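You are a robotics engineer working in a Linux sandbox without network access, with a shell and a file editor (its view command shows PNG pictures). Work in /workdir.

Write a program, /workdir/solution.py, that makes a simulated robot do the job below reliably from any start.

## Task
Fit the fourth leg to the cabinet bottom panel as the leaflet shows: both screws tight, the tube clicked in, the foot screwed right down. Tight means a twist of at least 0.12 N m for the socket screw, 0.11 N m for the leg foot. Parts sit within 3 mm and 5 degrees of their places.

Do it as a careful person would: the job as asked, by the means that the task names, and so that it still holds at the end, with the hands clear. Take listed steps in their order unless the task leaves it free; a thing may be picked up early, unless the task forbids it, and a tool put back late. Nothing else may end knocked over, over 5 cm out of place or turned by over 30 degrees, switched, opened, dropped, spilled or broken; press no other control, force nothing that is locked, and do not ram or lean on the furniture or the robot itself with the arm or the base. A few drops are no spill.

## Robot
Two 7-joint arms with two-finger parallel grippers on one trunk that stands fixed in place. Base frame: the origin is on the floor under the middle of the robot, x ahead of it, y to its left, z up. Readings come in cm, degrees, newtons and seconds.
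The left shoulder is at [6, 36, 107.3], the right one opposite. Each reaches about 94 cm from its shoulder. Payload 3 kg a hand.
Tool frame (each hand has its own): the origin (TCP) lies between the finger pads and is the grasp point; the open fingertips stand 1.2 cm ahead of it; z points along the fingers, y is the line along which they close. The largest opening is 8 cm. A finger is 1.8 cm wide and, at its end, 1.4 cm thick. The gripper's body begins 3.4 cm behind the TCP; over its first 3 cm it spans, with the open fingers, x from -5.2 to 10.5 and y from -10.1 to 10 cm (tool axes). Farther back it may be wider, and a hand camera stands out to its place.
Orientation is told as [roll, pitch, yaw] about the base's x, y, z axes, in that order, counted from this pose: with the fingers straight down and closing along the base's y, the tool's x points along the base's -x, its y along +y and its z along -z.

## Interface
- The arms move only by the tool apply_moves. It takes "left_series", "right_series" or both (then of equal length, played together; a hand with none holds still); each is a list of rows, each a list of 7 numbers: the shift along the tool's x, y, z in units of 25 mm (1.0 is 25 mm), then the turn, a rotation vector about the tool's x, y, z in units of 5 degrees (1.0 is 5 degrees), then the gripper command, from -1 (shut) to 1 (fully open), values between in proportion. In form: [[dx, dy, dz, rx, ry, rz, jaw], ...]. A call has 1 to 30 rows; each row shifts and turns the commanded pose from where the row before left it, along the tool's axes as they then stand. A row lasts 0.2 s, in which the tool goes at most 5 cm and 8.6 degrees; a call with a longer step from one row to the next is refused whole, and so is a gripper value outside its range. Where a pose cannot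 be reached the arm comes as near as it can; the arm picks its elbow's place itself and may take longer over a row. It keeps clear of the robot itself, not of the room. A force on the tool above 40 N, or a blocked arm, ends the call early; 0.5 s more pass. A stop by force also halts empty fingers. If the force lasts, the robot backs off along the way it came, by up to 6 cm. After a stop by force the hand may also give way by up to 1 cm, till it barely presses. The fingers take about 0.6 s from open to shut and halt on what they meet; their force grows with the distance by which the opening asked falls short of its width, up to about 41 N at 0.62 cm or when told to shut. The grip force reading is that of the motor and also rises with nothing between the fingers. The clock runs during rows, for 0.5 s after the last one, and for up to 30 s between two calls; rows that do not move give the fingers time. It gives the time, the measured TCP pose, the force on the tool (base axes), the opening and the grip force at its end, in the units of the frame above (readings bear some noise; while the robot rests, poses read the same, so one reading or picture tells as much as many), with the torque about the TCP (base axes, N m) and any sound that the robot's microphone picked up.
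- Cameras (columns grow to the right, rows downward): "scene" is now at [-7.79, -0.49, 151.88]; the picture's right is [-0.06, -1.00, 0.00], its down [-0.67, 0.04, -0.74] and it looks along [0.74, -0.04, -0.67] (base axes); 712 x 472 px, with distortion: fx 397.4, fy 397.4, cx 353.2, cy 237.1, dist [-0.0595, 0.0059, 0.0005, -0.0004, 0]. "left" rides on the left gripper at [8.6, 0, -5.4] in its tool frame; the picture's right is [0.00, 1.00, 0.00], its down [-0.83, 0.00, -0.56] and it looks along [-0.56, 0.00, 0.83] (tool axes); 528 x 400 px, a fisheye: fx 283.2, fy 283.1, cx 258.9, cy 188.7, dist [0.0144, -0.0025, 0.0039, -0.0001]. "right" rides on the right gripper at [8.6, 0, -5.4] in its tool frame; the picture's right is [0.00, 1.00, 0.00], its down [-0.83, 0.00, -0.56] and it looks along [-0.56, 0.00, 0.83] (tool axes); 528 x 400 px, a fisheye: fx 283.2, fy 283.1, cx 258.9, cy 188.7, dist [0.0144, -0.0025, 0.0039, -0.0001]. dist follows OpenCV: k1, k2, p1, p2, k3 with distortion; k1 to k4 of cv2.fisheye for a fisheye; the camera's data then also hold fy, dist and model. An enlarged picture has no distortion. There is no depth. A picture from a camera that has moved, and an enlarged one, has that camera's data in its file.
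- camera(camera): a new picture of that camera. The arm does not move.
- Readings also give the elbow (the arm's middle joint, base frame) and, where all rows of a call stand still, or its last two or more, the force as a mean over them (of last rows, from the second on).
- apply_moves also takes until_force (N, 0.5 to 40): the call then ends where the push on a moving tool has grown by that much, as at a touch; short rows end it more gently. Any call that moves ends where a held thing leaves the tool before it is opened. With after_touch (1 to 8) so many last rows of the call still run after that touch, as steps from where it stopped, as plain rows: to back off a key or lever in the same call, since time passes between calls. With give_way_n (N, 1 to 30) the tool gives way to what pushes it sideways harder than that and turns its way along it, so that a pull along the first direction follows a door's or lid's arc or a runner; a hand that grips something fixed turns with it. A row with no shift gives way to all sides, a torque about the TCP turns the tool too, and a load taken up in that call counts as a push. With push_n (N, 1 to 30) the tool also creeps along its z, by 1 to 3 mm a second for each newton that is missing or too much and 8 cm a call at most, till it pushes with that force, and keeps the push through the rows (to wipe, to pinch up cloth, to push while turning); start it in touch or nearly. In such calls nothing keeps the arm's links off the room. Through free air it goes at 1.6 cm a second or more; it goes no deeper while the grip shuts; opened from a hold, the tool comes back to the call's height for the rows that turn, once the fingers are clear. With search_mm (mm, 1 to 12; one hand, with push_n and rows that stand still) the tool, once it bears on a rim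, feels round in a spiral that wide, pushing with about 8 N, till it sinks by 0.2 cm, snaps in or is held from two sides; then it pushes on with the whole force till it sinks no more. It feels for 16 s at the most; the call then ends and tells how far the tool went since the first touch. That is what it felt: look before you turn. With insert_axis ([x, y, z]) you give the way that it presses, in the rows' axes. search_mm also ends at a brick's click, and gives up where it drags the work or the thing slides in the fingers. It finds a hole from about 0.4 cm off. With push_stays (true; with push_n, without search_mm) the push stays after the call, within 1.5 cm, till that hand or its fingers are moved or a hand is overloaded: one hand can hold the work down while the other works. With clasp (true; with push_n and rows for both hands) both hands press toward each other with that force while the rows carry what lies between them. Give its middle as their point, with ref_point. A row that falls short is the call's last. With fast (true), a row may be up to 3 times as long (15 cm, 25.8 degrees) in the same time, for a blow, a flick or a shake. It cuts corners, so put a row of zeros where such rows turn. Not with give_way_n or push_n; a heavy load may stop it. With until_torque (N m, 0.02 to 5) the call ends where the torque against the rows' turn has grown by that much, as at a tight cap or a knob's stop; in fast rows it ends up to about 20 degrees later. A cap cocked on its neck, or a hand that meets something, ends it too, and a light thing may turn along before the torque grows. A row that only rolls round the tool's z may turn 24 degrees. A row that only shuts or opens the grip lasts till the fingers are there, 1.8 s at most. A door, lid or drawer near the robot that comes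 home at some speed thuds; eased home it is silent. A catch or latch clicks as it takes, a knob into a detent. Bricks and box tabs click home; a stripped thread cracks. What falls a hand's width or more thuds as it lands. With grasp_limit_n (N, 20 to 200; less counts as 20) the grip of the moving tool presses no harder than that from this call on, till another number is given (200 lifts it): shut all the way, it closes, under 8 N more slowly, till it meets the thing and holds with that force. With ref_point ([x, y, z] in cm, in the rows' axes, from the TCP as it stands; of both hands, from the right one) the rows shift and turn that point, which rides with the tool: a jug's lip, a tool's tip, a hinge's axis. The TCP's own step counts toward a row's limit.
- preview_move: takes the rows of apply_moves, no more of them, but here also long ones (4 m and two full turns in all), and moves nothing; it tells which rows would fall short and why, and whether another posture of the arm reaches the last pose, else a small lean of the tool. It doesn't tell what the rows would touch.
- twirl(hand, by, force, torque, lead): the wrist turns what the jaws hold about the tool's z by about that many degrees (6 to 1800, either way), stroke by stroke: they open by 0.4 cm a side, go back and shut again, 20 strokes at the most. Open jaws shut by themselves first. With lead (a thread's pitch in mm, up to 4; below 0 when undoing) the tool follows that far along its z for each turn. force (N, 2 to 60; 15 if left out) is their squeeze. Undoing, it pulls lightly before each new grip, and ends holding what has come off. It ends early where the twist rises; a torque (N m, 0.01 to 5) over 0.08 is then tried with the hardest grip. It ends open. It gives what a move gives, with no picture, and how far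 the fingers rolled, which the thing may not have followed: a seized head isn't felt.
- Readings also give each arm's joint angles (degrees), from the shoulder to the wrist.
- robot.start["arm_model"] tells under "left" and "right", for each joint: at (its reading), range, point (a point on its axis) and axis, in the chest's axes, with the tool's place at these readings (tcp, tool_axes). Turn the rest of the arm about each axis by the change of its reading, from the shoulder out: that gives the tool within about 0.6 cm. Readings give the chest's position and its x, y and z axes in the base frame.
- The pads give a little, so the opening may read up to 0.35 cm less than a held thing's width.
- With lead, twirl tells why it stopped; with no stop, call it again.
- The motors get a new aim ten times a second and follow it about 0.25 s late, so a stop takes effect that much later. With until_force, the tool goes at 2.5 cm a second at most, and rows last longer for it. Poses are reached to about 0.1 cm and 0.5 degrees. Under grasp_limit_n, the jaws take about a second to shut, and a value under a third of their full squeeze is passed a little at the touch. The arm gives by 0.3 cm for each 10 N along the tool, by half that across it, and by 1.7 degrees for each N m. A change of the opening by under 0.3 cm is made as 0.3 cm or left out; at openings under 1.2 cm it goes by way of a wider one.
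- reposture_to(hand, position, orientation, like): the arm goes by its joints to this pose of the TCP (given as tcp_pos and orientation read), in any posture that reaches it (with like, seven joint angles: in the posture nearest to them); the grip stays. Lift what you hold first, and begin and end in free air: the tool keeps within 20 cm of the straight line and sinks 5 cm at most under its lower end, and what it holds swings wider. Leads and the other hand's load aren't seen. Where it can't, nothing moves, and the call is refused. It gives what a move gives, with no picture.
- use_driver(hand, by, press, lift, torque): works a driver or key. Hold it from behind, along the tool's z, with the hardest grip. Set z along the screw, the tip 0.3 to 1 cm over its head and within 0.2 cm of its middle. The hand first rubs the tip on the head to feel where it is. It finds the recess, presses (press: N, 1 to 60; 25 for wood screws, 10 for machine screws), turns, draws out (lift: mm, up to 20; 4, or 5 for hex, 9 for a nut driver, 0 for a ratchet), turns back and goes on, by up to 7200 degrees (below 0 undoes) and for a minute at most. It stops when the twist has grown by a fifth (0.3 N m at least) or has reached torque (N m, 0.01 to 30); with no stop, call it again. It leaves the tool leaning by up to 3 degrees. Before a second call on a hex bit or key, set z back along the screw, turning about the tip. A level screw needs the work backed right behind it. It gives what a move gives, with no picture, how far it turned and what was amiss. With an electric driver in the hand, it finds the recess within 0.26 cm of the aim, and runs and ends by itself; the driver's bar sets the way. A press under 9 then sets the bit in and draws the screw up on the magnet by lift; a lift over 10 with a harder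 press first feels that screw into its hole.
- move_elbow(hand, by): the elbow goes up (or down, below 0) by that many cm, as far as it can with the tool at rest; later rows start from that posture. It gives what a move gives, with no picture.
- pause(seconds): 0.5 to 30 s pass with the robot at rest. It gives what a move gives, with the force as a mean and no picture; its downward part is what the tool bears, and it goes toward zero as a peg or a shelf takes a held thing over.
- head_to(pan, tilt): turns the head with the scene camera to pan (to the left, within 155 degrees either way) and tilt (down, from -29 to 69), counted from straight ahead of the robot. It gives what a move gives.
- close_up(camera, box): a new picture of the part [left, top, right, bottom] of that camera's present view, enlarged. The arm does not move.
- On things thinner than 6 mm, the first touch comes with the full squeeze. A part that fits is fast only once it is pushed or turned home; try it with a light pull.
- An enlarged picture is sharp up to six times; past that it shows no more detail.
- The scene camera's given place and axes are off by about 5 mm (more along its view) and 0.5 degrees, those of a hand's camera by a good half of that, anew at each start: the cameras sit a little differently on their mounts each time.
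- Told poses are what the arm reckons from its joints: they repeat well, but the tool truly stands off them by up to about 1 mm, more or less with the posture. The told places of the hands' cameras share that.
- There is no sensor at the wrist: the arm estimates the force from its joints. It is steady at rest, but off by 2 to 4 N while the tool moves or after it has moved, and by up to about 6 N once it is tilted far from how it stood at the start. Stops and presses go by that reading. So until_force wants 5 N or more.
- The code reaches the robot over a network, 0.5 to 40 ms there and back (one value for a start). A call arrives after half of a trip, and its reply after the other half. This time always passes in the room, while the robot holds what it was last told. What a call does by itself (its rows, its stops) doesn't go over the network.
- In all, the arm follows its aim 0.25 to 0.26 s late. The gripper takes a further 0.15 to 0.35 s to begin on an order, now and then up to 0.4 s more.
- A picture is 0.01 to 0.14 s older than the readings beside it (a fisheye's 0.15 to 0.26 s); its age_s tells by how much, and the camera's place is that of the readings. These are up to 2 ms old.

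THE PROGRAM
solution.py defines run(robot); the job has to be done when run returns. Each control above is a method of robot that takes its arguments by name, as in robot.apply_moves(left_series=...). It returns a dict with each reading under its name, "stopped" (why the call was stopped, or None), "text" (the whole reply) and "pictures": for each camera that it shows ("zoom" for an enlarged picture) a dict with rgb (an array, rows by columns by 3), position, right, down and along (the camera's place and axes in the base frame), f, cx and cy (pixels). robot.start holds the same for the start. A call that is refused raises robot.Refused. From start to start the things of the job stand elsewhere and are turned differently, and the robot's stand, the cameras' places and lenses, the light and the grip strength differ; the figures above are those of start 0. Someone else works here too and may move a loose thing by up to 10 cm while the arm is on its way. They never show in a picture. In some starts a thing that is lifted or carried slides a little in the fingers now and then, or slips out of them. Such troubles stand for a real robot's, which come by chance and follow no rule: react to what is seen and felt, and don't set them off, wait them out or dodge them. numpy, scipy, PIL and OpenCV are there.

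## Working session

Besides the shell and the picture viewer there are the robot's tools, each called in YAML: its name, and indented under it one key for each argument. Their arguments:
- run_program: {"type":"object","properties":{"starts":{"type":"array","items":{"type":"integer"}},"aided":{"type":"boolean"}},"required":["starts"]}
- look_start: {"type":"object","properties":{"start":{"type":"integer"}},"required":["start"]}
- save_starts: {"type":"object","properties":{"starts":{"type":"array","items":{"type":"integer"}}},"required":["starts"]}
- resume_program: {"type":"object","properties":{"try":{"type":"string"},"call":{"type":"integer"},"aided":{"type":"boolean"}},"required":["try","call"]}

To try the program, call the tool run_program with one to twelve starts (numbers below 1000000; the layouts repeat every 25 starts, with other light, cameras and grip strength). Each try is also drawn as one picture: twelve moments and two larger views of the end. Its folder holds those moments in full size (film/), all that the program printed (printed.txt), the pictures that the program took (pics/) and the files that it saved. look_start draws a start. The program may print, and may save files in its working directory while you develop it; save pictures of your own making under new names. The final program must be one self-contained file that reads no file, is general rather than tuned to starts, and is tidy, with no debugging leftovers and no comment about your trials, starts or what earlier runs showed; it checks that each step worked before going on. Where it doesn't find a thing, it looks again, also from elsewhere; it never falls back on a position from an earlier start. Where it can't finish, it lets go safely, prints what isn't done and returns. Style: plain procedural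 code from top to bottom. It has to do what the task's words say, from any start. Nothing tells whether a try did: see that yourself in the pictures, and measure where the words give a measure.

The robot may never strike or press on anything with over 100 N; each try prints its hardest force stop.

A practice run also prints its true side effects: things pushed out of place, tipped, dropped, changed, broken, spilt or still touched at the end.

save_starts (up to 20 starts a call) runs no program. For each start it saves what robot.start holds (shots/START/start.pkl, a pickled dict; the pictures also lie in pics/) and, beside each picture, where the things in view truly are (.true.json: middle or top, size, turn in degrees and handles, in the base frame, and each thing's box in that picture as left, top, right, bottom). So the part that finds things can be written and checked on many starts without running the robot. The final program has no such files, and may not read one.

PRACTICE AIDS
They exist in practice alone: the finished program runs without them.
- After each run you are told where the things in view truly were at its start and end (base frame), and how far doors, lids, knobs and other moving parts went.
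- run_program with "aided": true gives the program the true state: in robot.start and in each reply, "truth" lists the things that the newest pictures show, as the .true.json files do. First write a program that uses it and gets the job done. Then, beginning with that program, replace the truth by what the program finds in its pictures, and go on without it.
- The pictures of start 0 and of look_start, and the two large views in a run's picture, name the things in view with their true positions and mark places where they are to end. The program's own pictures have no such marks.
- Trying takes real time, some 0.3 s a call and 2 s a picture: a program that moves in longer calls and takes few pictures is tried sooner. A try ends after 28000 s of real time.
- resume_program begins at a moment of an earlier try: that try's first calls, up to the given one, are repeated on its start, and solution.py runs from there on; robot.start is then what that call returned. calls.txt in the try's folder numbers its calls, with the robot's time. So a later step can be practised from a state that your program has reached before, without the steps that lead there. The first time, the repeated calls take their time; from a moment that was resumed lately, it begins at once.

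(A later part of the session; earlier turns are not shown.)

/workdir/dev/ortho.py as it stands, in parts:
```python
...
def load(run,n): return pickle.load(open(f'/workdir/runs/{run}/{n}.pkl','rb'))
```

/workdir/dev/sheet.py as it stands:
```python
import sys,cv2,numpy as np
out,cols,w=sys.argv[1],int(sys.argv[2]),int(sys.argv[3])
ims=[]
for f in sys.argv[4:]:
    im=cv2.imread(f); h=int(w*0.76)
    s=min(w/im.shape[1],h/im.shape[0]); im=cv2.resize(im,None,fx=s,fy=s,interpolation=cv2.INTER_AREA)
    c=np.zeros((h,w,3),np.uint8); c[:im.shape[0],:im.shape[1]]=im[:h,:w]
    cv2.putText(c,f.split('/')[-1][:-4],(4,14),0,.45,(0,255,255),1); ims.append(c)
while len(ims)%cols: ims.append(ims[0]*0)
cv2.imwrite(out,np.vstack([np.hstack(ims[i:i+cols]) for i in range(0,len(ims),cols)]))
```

View /workdir/runs/017_start6/film.png

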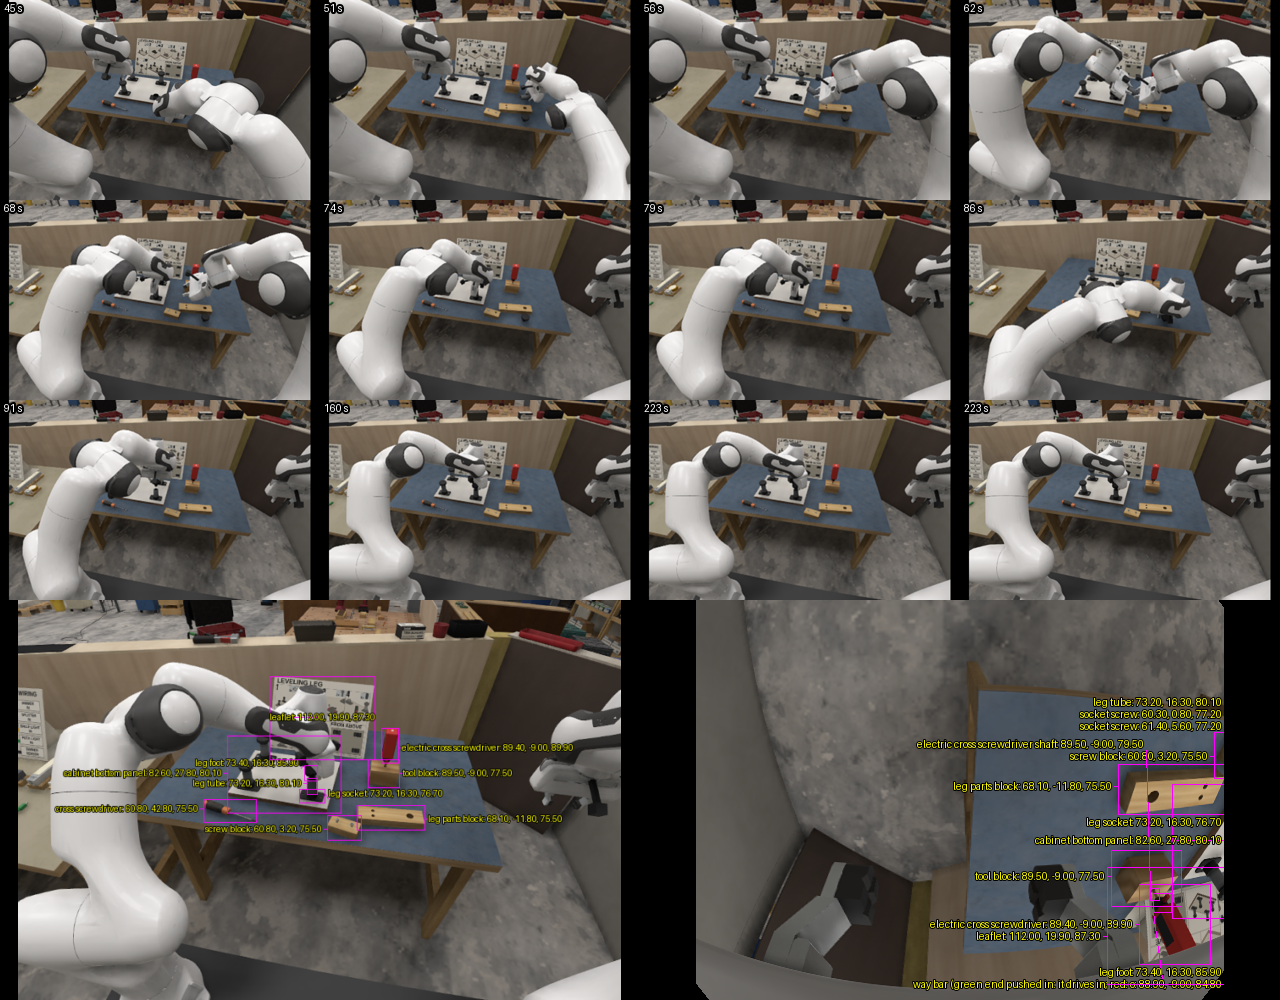

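```bash
cd /workdir; ls my | head -100; python3 - <<'E'
import json,glob
for s in range(25):
    f=sorted(glob.glob(f'shots/{s}/pics/*scene.true.json'))[0]
    d=json.load(open(f))
    th=d if isinstance(d,list) else d['things']
    for t in th:
        if t['name']=='leg tube': print(s,{k:v for k,v in t.items() if k not in('name',)})
E
```

```text
a.png
b.png
sheet0.png
sheet1.png
sheet2.png
0 {'centre': [88.7, -39.9, 75.7], 'size': [3.4, 3.4, 7.5], 'yaw': 27.0, 'tilt': 90, 'foot_top_z': [74.0, 77.4], 'box': [446, 201, 472, 214]}
1 {'centre': [90.0, -36.8, 75.7], 'size': [3.4, 3.4, 7.5], 'yaw': 115.0, 'tilt': 90, 'foot_top_z': [74.0, 77.4], 'box': [462, 207, 487, 224]}
2 {'centre': [79.9, -19.9, 75.7], 'size': [3.4, 3.4, 7.5], 'yaw': -36.0, 'tilt': 90, 'foot_top_z': [74.0, 77.4], 'box': [400, 211, 412, 231]}
3 {'centre': [76.7, -30.9, 75.7], 'size': [3.4, 3.4, 7.5], 'yaw': 144.0, 'tilt': 90, 'foot_top_z': [74.0, 77.4], 'box': [451, 234, 472, 240]}
4 {'centre': [85.7, -25.8, 75.7], 'size': [3.4, 3.4, 7.5], 'yaw': -127.0, 'tilt': 90, 'foot_top_z': [74.0, 77.4]}
5 {'centre': [80.1, -23.1, 75.7], 'size': [3.4, 3.4, 7.5], 'yaw': 156.0, 'tilt': 90, 'foot_top_z': [74.0, 77.4], 'box': [409, 221, 435, 238]}
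6 {'centre': [81.3, -19.5, 75.7], 'size': [3.4, 3.4, 7.5], 'yaw': -110.0, 'tilt': 90, 'foot_top_z': [74.0, 77.4], 'box': [451, 223, 478, 235]}
7 {'centre': [80.6, -8.2, 75.7], 'size': [3.4, 3.4, 7.5], 'yaw': -63.0, 'tilt': 90, 'foot_top_z': [74.0, 77.4], 'box': [401, 224, 428, 241]}
8 {'centre': [81.1, -19.2, 75.7], 'size': [3.4, 3.4, 7.5], 'yaw': -68.0, 'tilt': 90, 'foot_top_z': [74.0, 77.4], 'box': [386, 222, 407, 232]}
9 {'centre': [77.9, -22.0, 75.7], 'size': [3.4, 3.4, 7.5], 'yaw': -53.0, 'tilt': 90, 'foot_top_z': [73.4, 77.9], 'box': [432, 220, 454, 237]}
10 {'centre': [81.2, -27.5, 75.7], 'size': [3.4, 3.4, 7.5], 'yaw': -17.0, 'tilt': 90, 'foot_top_z': [74.0, 77.4], 'box': [422, 225, 442, 246]}
11 {'centre': [83.0, -27.2, 75.7], 'size': [3.4, 3.4, 7.5], 'yaw': -94.0, 'tilt': 90, 'foot_top_z': [74.0, 77.4], 'box': [429, 218, 447, 234]}
12 {'centre': [79.5, -18.9, 75.7], 'size': [3.4, 3.4, 7.5], 'yaw': 38.0, 'tilt': 90, 'foot_top_z': [74.0, 77.4], 'box': [422, 233, 444, 246]}
13 {'centre': [79.1, -28.4, 75.7], 'size': [3.4, 3.4, 7.5], 'yaw': 25.0, 'tilt': 90, 'foot_top_z': [74.0, 77.4], 'box': [474, 219, 502, 238]}
14 {'centre': [76.6, -23.5, 75.7], 'size': [3.4, 3.4, 7.5], 'yaw': -143.0, 'tilt': 90, 'foot_top_z': [74.0, 77.4], 'box': [422, 223, 437, 249]}
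15 {'centre': [80.7, -15.9, 77.7], 'size': [3.4, 3.4, 7.5], 'yaw': 59.0, 'tilt': 0, 'foot_top_z': [74.0, 81.5], 'box': [502, 219, 520, 242]}
16 {'centre': [80.5, -41.6, 75.7], 'size': [3.4, 3.4, 7.5], 'yaw': 145.0, 'tilt': 90, 'foot_top_z': [74.0, 77.4], 'box': [470, 238, 496, 241]}
17 {'centre': [82.6, -31.1, 75.7], 'size': [3.4, 3.4, 7.5], 'yaw': 169.0, 'tilt': 90, 'foot_top_z': [74.0, 77.4], 'box': [475, 276, 501, 293]}
18 {'centre': [72.5, -26.3, 75.7], 'size': [3.4, 3.4, 7.5], 'yaw': -129.0, 'tilt': 90, 'foot_top_z': [74.0, 77.4], 'box': [439, 227, 459, 253]}
19 {'centre': [79.9, -16.1, 75.7], 'size': [3.4, 3.4, 7.5], 'yaw': -30.0, 'tilt': 90, 'foot_top_z': [74.0, 77.4], 'box': [404, 215, 417, 236]}
20 {'centre': [79.5, -10.3, 75.7], 'size': [3.4, 3.4, 7.5], 'yaw': 23.0, 'tilt': 90, 'foot_top_z': [74.0, 77.4], 'box': [423, 205, 448, 221]}
21 {'centre': [80.1, -15.7, 75.7], 'size': [3.4, 3.4, 7.5], 'yaw': -63.0, 'tilt': 90, 'foot_top_z': [74.0, 77.4], 'box': [406, 218, 430, 233]}
22 {'centre': [77.2, -32.1, 75.7], 'size': [3.4, 3.4, 7.5], 'yaw': -21.0, 'tilt': 90, 'foot_top_z': [74.0, 77.4], 'box': [458, 217, 482, 241]}
23 {'centre': [78.8, -24.5, 75.7], 'size': [3.4, 3.4, 7.5], 'yaw': -146.0, 'tilt': 90, 'foot_top_z': [74.0, 77.4], 'box': [435, 224, 449, 246]}
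24 {'centre': [88.8, -33.0, 75.7], 'size': [3.4, 3.4, 7.5], 'yaw': -37.0, 'tilt': 90, 'foot_top_z': [74.0, 77.4], 'box': [437, 217, 460, 226]}
```

```bash
cd /workdir; python3 dev/sheet.py my/r17.png 3 528 runs/017_start6/pics/057_left.png runs/017_start6/pics/070_left.png runs/017_start6/pics/074_left.png runs/017_start6/pics/077_left.png runs/017_start6/pics/080_left.png; ls runs/010_start6/pics runs/005_start2/pics
```

```text
runs/005_start2/pics:
000_left.json
000_left.png
000_right.json
000_right.png
000_scene.json
000_scene.png
003_scene.json
003_scene.png
004_zoom.json
004_zoom.png
006_scene.json
006_scene.png
007_zoom.json
007_zoom.png
009_scene.json
009_scene.png
010_zoom.json
010_zoom.png
014_right.json
014_right.png
015_zoom.json
015_zoom.png
018_right.json
018_right.png
019_zoom.json
019_zoom.png
021_right.json
021_right.png
022_zoom.json
022_zoom.png
025_right.json
025_right.png
026_zoom.json
026_zoom.png
028_right.json
028_right.png

runs/010_start6/pics:
000_left.json
000_left.png
000_right.json
000_right.png
000_scene.json
000_scene.png
004_left.json
004_left.png
005_zoom.json
005_zoom.png
009_left.json
009_left.png
010_zoom.json
010_zoom.png
014_left.json
014_left.png
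015_zoom.json
015_zoom.png
018_left.json
018_left.png
019_zoom.json
019_zoom.png
023_left.json
023_left.png
024_zoom.json
024_zoom.png
027_left.json
027_left.png
028_zoom.json
028_zoom.png
032_left.json
032_left.png
033_zoom.json
033_zoom.png
036_left.json
036_left.png
037_zoom.json
037_zoom.png
044_right.json
044_right.png
045_zoom.json
045_zoom.png
051_right.json
051_right.png
052_zoom.json
052_zoom.png
056_right.json
056_right.png
057_zoom.json
057_zoom.png
059_right.json
059_right.png
060_zoom.json
060_zoom.png
063_right.json
063_right.png
064_zoom.json
064_zoom.png
066_right.json
066_right.png
067_zoom.json
067_zoom.png
070_right.json
070_right.png
071_zoom.json
071_zoom.png
073_right.json
073_right.png
074_zoom.json
074_zoom.png
```

```bash
cd /workdir; python3 dev/sheet.py my/b.png 3 528 runs/010_start6/pics/0{45,52,57,60,64,67,71,74}_zoom.png;  python3 dev/sheet.py my/a.png 2 712 runs/005_start2/pics/0{04,07,10,15,19,22}_zoom.png
```

```text
(no output)
```

View /workdir/my/b.png

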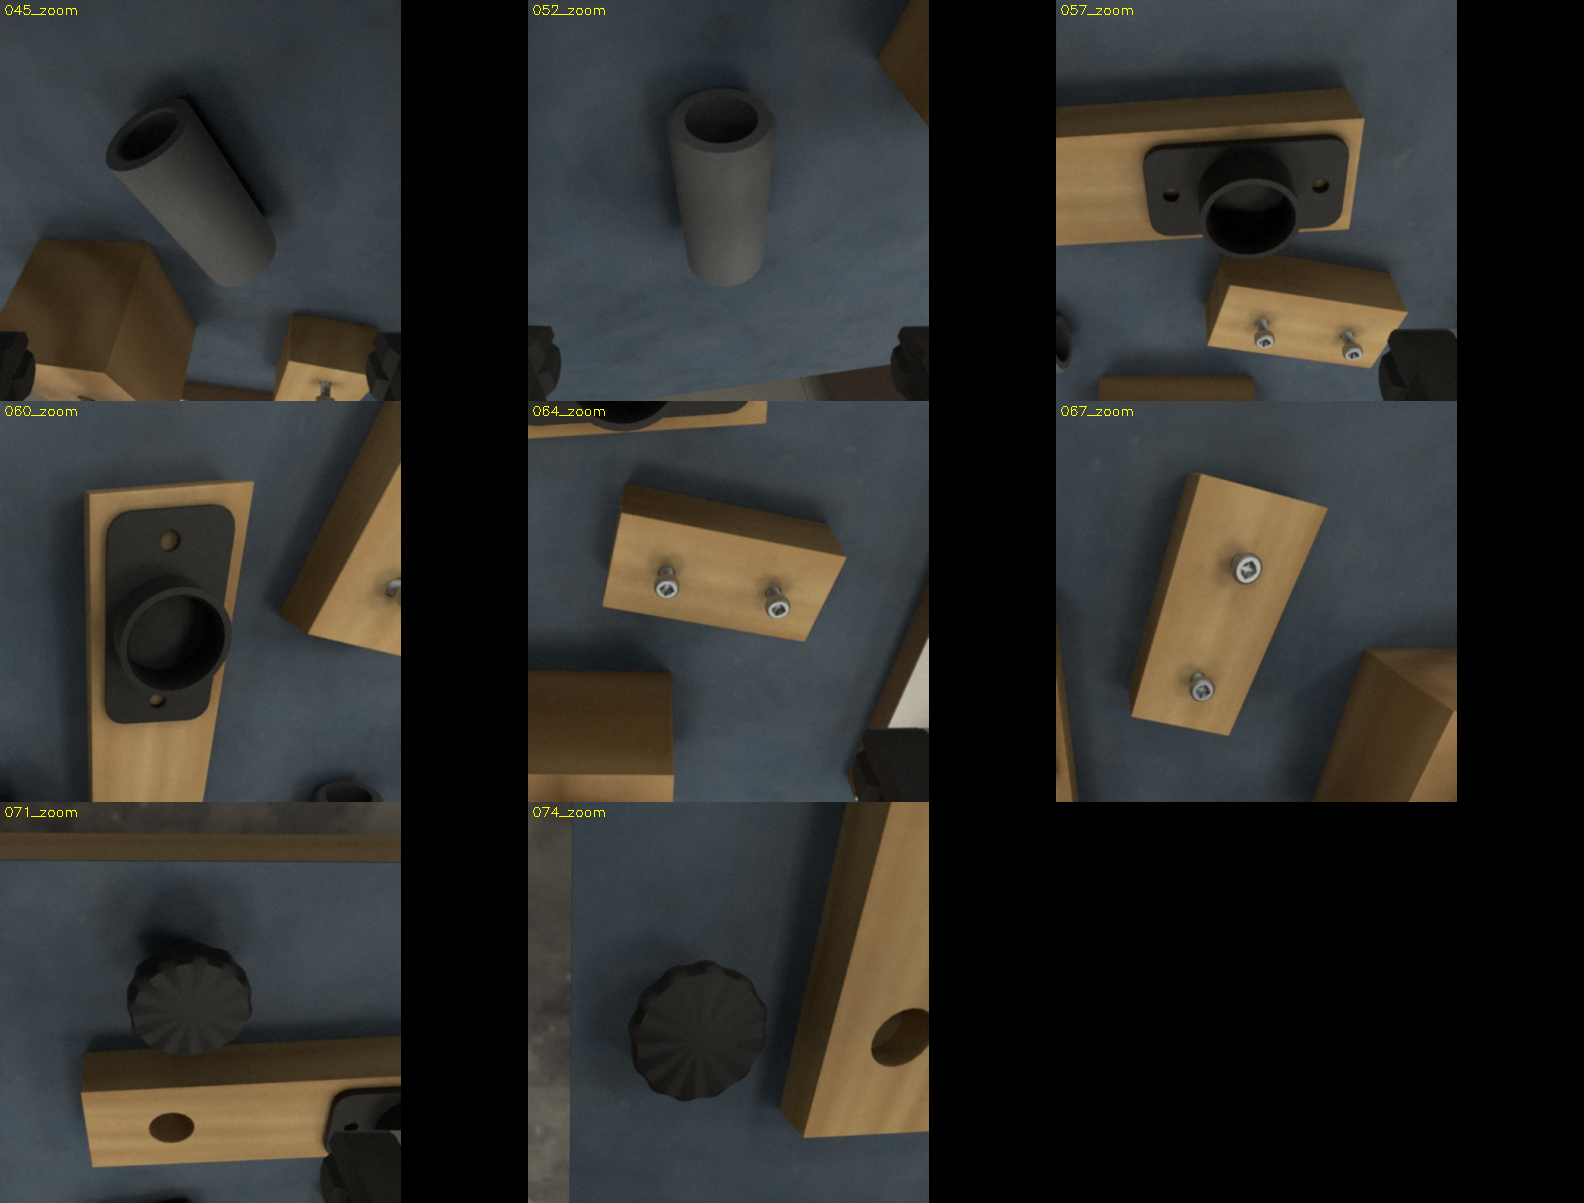

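View /workdir/my/a.png

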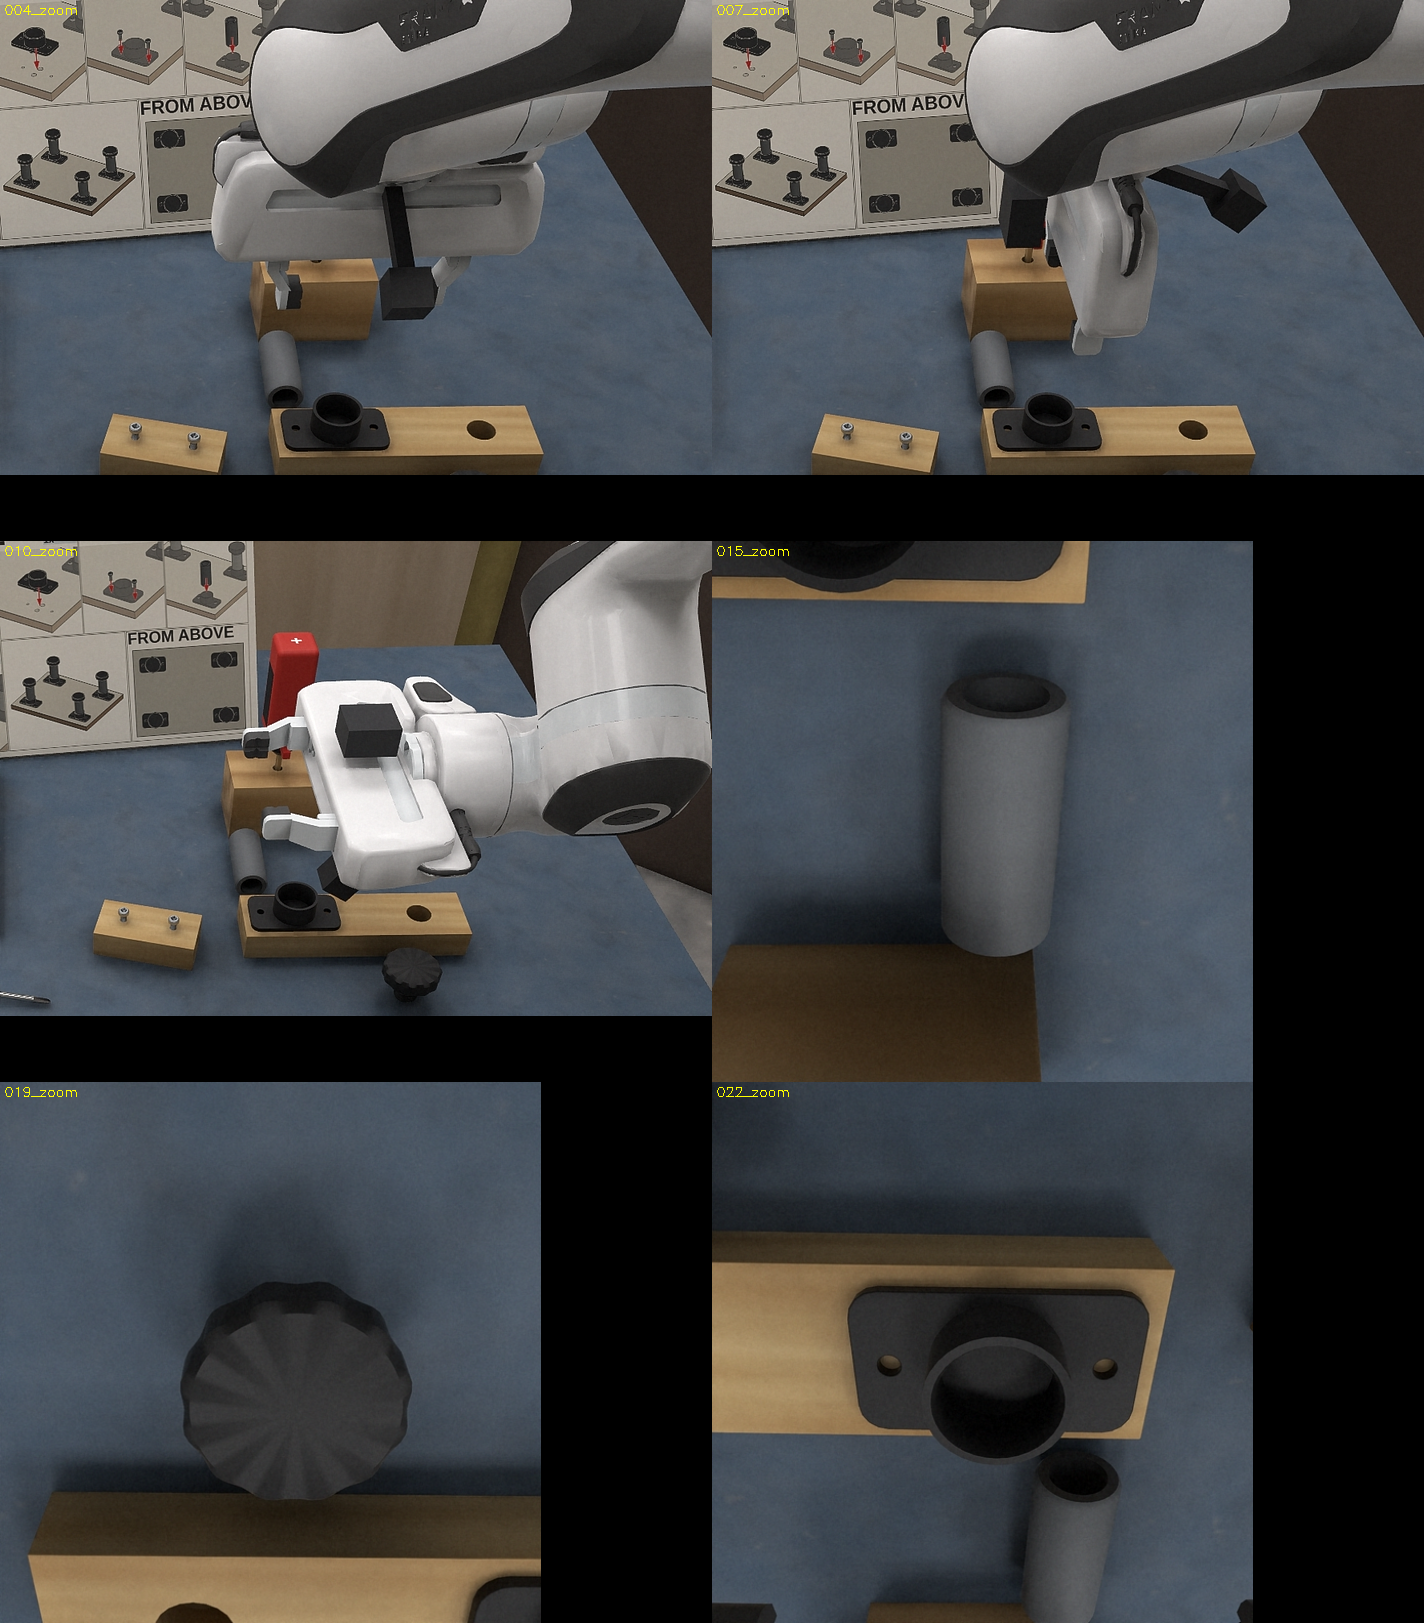

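View /workdir/my/r17.png

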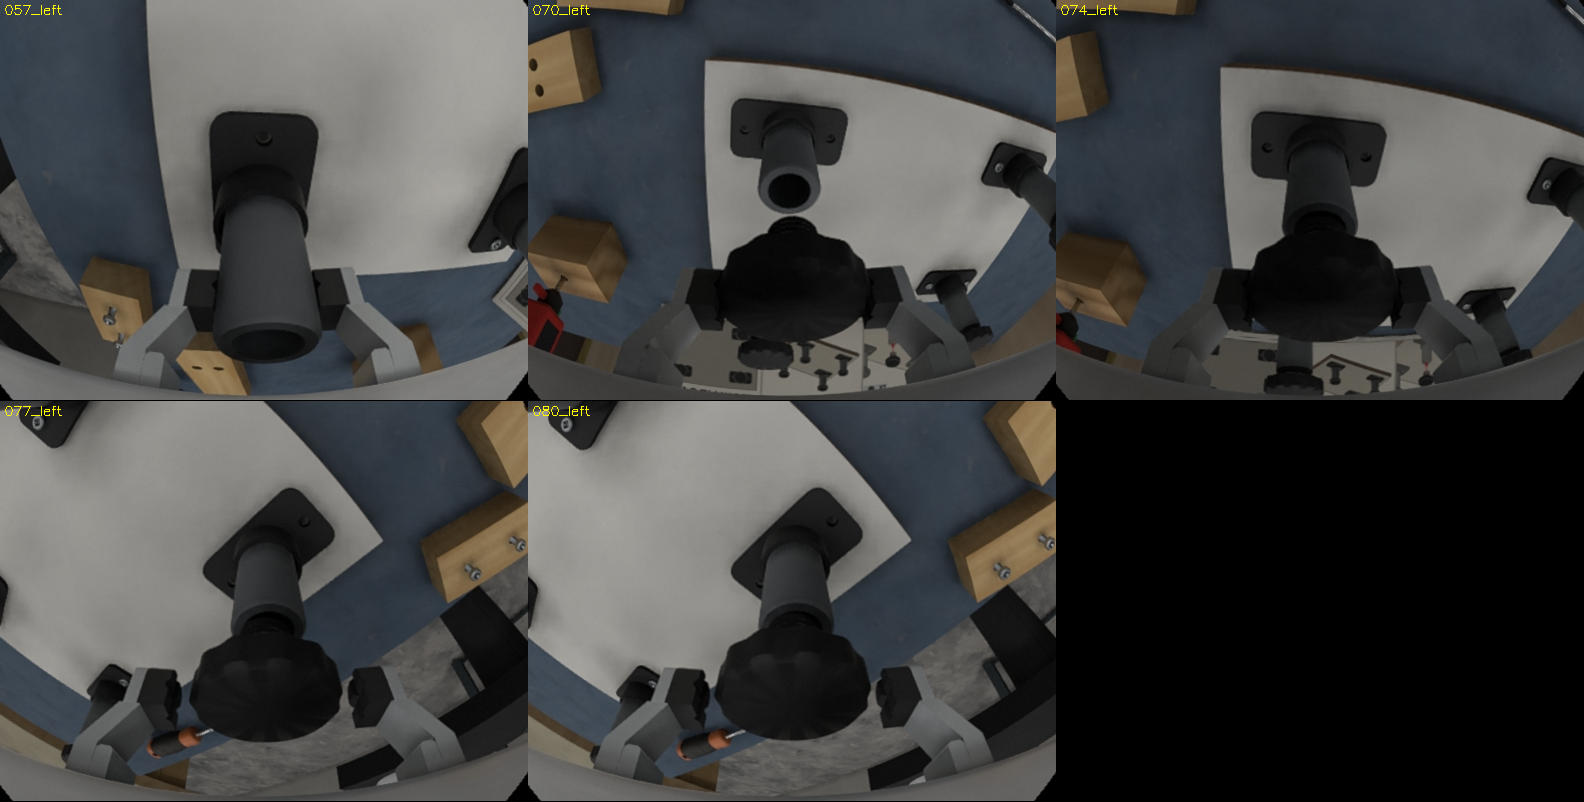

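```bash
cd /workdir; python3 - <<'E'
import cv2,numpy as np
def crop(f,b,s=4,g=2.2):
    im=cv2.imread(f)[b[1]:b[3],b[0]:b[2]].astype(float)
    im=np.clip((im/255*g)**.8*255,0,255).astype(np.uint8)
    return cv2.resize(im,(640,640),interpolation=cv2.INTER_CUBIC)
a=crop('runs/010_start6/pics/045_zoom.png',(90,80,220,210))
b=crop('runs/010_start6/pics/052_zoom.png',(130,65,260,195))
c=crop('runs/017_start6/pics/070_left.png',(200,130,330,260))
d=crop('runs/017_start6/pics/077_left.png',(200,150,330,280))
cv2.imwrite('my/a.png',np.vstack([np.hstack([a,b]),np.hstack([c,d])]))
E
python3 dev/sheet.py my/b.png 3 528 runs/010_start6/pics/0{24,28,33,37}_zoom.png runs/005_start2/pics/026_zoom.png; cat dev/e6.py dev/e5.py | head -80
```

```text
def run(robot):
    init(robot)
    go('right',[55,-40,104],ori(0))
    C=np.array([67.7,-5.8,0]); H=np.array([73.25,16.1,0]); hy=-92.5
    R=ori(-86)
    go('left',C+[0,0,90],R); exact('left',C+[0,0,82],R); show('left'); note(robot.pause(seconds=.5)); show('left')
    go('left',C+[0,0,79.0],R,step=1); show('left'); jaw('left',0); show('left')
    go('left',C+[0,0,86],R,step=2); show('left')
    p=cam('left'); keep('sock',p,pose('left')); tell('leg socket')
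    R=ori(hy)
    go('left',H+[0,0,86],R); exact('left',H+[.15,0.1,79.5],R)
    push('left',push_n=15,search_mm=5)
    p=cam('left'); tell('leg socket','cabinet bottom panel')
    jaw('left',6); go('left',H+[0,0,95],R); 
    go('left',[55,35,104],ori(0))
    # screw block
    B=np.array([77.6,-1.7,76.6]); R=ori(78-180,0); R=rot([-.44,.9,0],-15)@R
    go('right',B+[0,0,14],R); show('right'); go('right',B,R,step=2,until_force=8); show('right'); jaw('right',0); show('right')
    g=pose('right')
    go('right',g[0]+[0,0,7],g[1]); go('right',g[0]+[-17,5,7],g[1]); go('right',g[0]+[-17,5,-.3],g[1],step=1,until_force=6); show('right')
    jaw('right',7); go('right',g[0]+[-17,5,15],g[1]); cam('right'); tell('socket screw','screw block')
    # driver
    D=np.array([89.5,-9,0]); R=ori(8,62)
    go('right',[74,-14,102],ori(8,45)); show('right')
    go('right',D+[-8,-1,94],R); show('right')
    go('right',D+[-.8,-.1,89.2],R,step=1,until_force=6); show('right')
    jaw('right',0); show('right')
    g=pose('right')
    go('right',g[0]+[0,0,9],R,step=1.5); show('right')
    go('right',[68,0,100],ori(50,62)); show('right')
    c=pose('right')[0]+rot([0,0,1],50)@[.8,0,0]
    repost('left',c+[0,0,16],ori(-130)); show('left')
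    go('left',c+[0,0,5.2],ori(-130),step=1,until_force=6); show('left')
    jaw('left',0); jaw('right',8); show('left')
    go('right',pose('right')[0]+rot([0,0,1],50)@[-12,0,0]); show('right')
    go('right',[55,-40,104],ori(0))
    cam('left'); tell('electric cross screwdriver','socket screw'); print(truth('electric cross screwdriver shaft'))
def run(robot):
    init(robot)
    go('right',[55,-40,104],ori(0))
    pc=np.array([82.6,27.8,0]); H=pc+rot([0,0,1],-93)@[12,-9.5,75.8]
    views=[]
    for yaw,h in((0,14),(60,10),(-60,16),(-120,10),(-170,14),(-90,20),(0,7)):
        R=ori(yaw); go('left',H+[0,0,max(h,15)],R) ; go('left',H+[0,0,h],R)
        p=cam('left'); views.append((p,zoom_at('left',p,H,min(120,1300/(h+5))),pose('left')))
    keep('holes',*views)
    go('left',H+[0,0,20],ori(0)); 
    L=pc+rot([0,0,1],-93)@[-12,-9.5,75.8]
    go('left',L+[0,0,20],ori(0)); p=cam('left'); keep('leg',p,zoom_at('left',p,L+[0,0,5],80))
    go('left',[50,45,104],ori(0))
    T=np.array([81.3,-19.5,75.7]); v=[]
    for az in (0,180):
      for t in truth('leg tube'): print(t)
    for eye,r in(([76,-32,86],[-1,0,0]),([76,-8,86],[1,0,0])):
        pp,R=look_pose(eye,T,r); print(pp,eul(R))
        go('right',np.r_[pp[:2],104],ori(0))
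        q=ik('right',pp,R,S['right_joint angles']); print(q)
        go('right',np.r_[pp[:2],104],R); go('right',pp,R); show('right')
        p=cam('right'); v.append(zoom_at('right',p,T,90))
        go('right',np.r_[pp[:2],104],R)
    keep('tube',*v)
    v=[]
    for C in([67.7,-5.8,78],[77.6,-1.7,78],[60,-18.1,77]):
      for yaw in(0,-90):
        go('right',np.array(C)+[-5,-3,13],ori(yaw)); p=cam('right'); v.append(zoom_at('right',p,C,75))
    keep('parts',*v)
```

View /workdir/my/a.png

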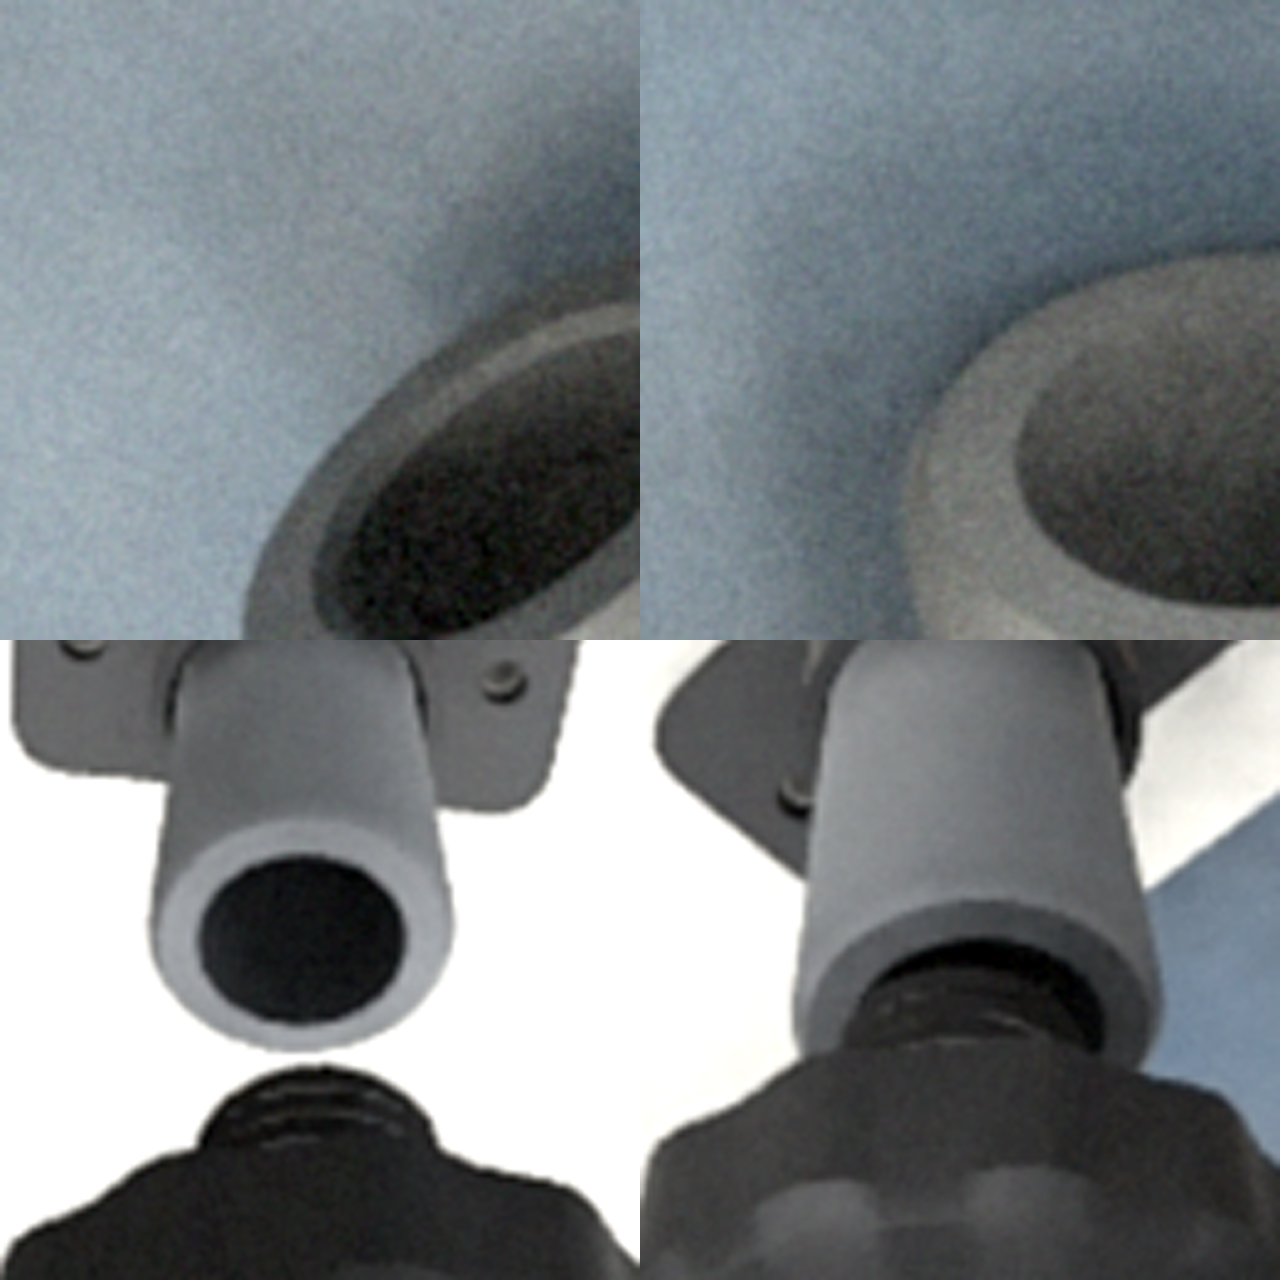

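View /workdir/my/b.png

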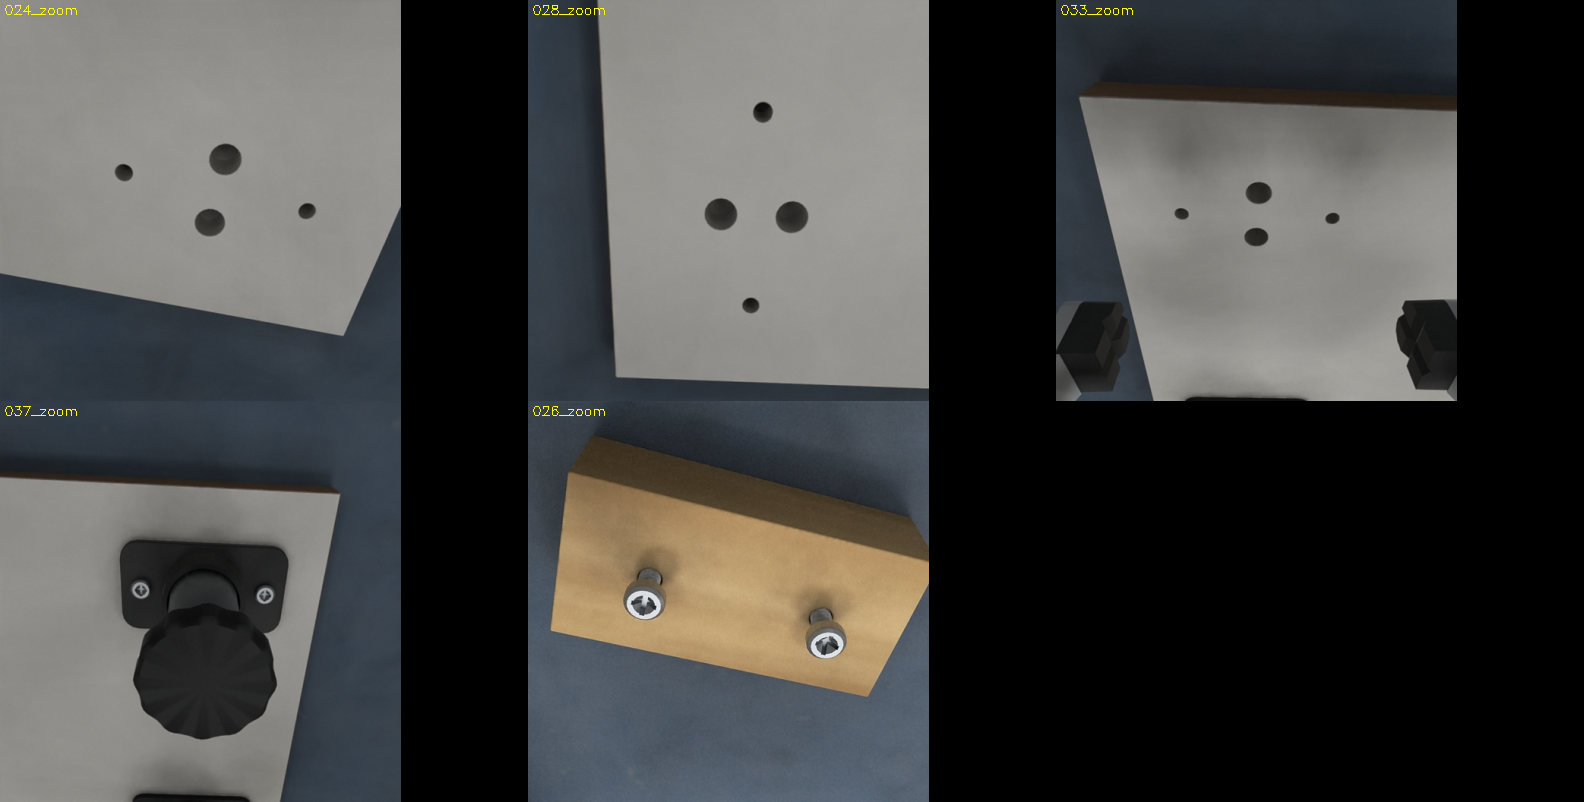

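```bash
cd /workdir; python3 - <<'E'
import cv2,numpy as np
def crop(f,b,s=4,g=2.2):
    im=cv2.imread(f); print(im.shape); im=im[b[1]:b[3],b[0]:b[2]].astype(float)
    im=np.clip((im/255*g)**.8*255,0,255).astype(np.uint8)
    return cv2.resize(im,(640,640),interpolation=cv2.INTER_CUBIC)
a=crop('runs/010_start6/pics/045_zoom.png',(120,100,290,270))
b=crop('runs/010_start6/pics/052_zoom.png',(170,80,340,250))
c=crop('runs/005_start2/pics/015_zoom.png',(200,80,370,250),g=1.6)
d=crop('runs/005_start2/pics/022_zoom.png',(280,320,450,490),g=1.6)
cv2.imwrite('my/a.png',np.vstack([np.hstack([a,b]),np.hstack([c,d])]))
E
cat dev/sheet.py; grep -l . runs/00*/pics/*zoom.png | head -50
```

```text
(528, 528, 3)
(528, 528, 3)
(528, 528, 3)
(528, 528, 3)
import sys,cv2,numpy as np
out,cols,w=sys.argv[1],int(sys.argv[2]),int(sys.argv[3])
ims=[]
for f in sys.argv[4:]:
    im=cv2.imread(f); h=int(w*0.76)
    s=min(w/im.shape[1],h/im.shape[0]); im=cv2.resize(im,None,fx=s,fy=s,interpolation=cv2.INTER_AREA)
    c=np.zeros((h,w,3),np.uint8); c[:im.shape[0],:im.shape[1]]=im[:h,:w]
    cv2.putText(c,f.split('/')[-1][:-4],(4,14),0,.45,(0,255,255),1); ims.append(c)
while len(ims)%cols: ims.append(ims[0]*0)
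cv2.imwrite(out,np.vstack([np.hstack(ims[i:i+cols]) for i in range(0,len(ims),cols)]))
runs/003_start0/pics/002_zoom.png
runs/003_start0/pics/003_zoom.png
runs/003_start0/pics/004_zoom.png
runs/003_start0/pics/005_zoom.png
runs/003_start0/pics/006_zoom.png
runs/003_start0/pics/007_zoom.png
runs/003_start0/pics/008_zoom.png
runs/005_start2/pics/004_zoom.png
runs/005_start2/pics/007_zoom.png
runs/005_start2/pics/010_zoom.png
runs/005_start2/pics/015_zoom.png
runs/005_start2/pics/019_zoom.png
runs/005_start2/pics/022_zoom.png
runs/005_start2/pics/026_zoom.png
runs/006_start2/pics/024_zoom.png
runs/007_start2/pics/006_zoom.png
runs/007_start2/pics/010_zoom.png
runs/007_start2/pics/015_zoom.png
runs/007_start2/pics/016_zoom.png
runs/007_start2/pics/019_zoom.png
runs/007_start2/pics/024_zoom.png
runs/009_start2/pics/005_zoom.png
runs/009_start2/pics/015_zoom.png
runs/009_start2/pics/016_zoom.png
runs/009_start2/pics/020_zoom.png
runs/009_start2/pics/021_zoom.png
runs/009_start2/pics/029_zoom.png
runs/009_start2/pics/033_zoom.png
```

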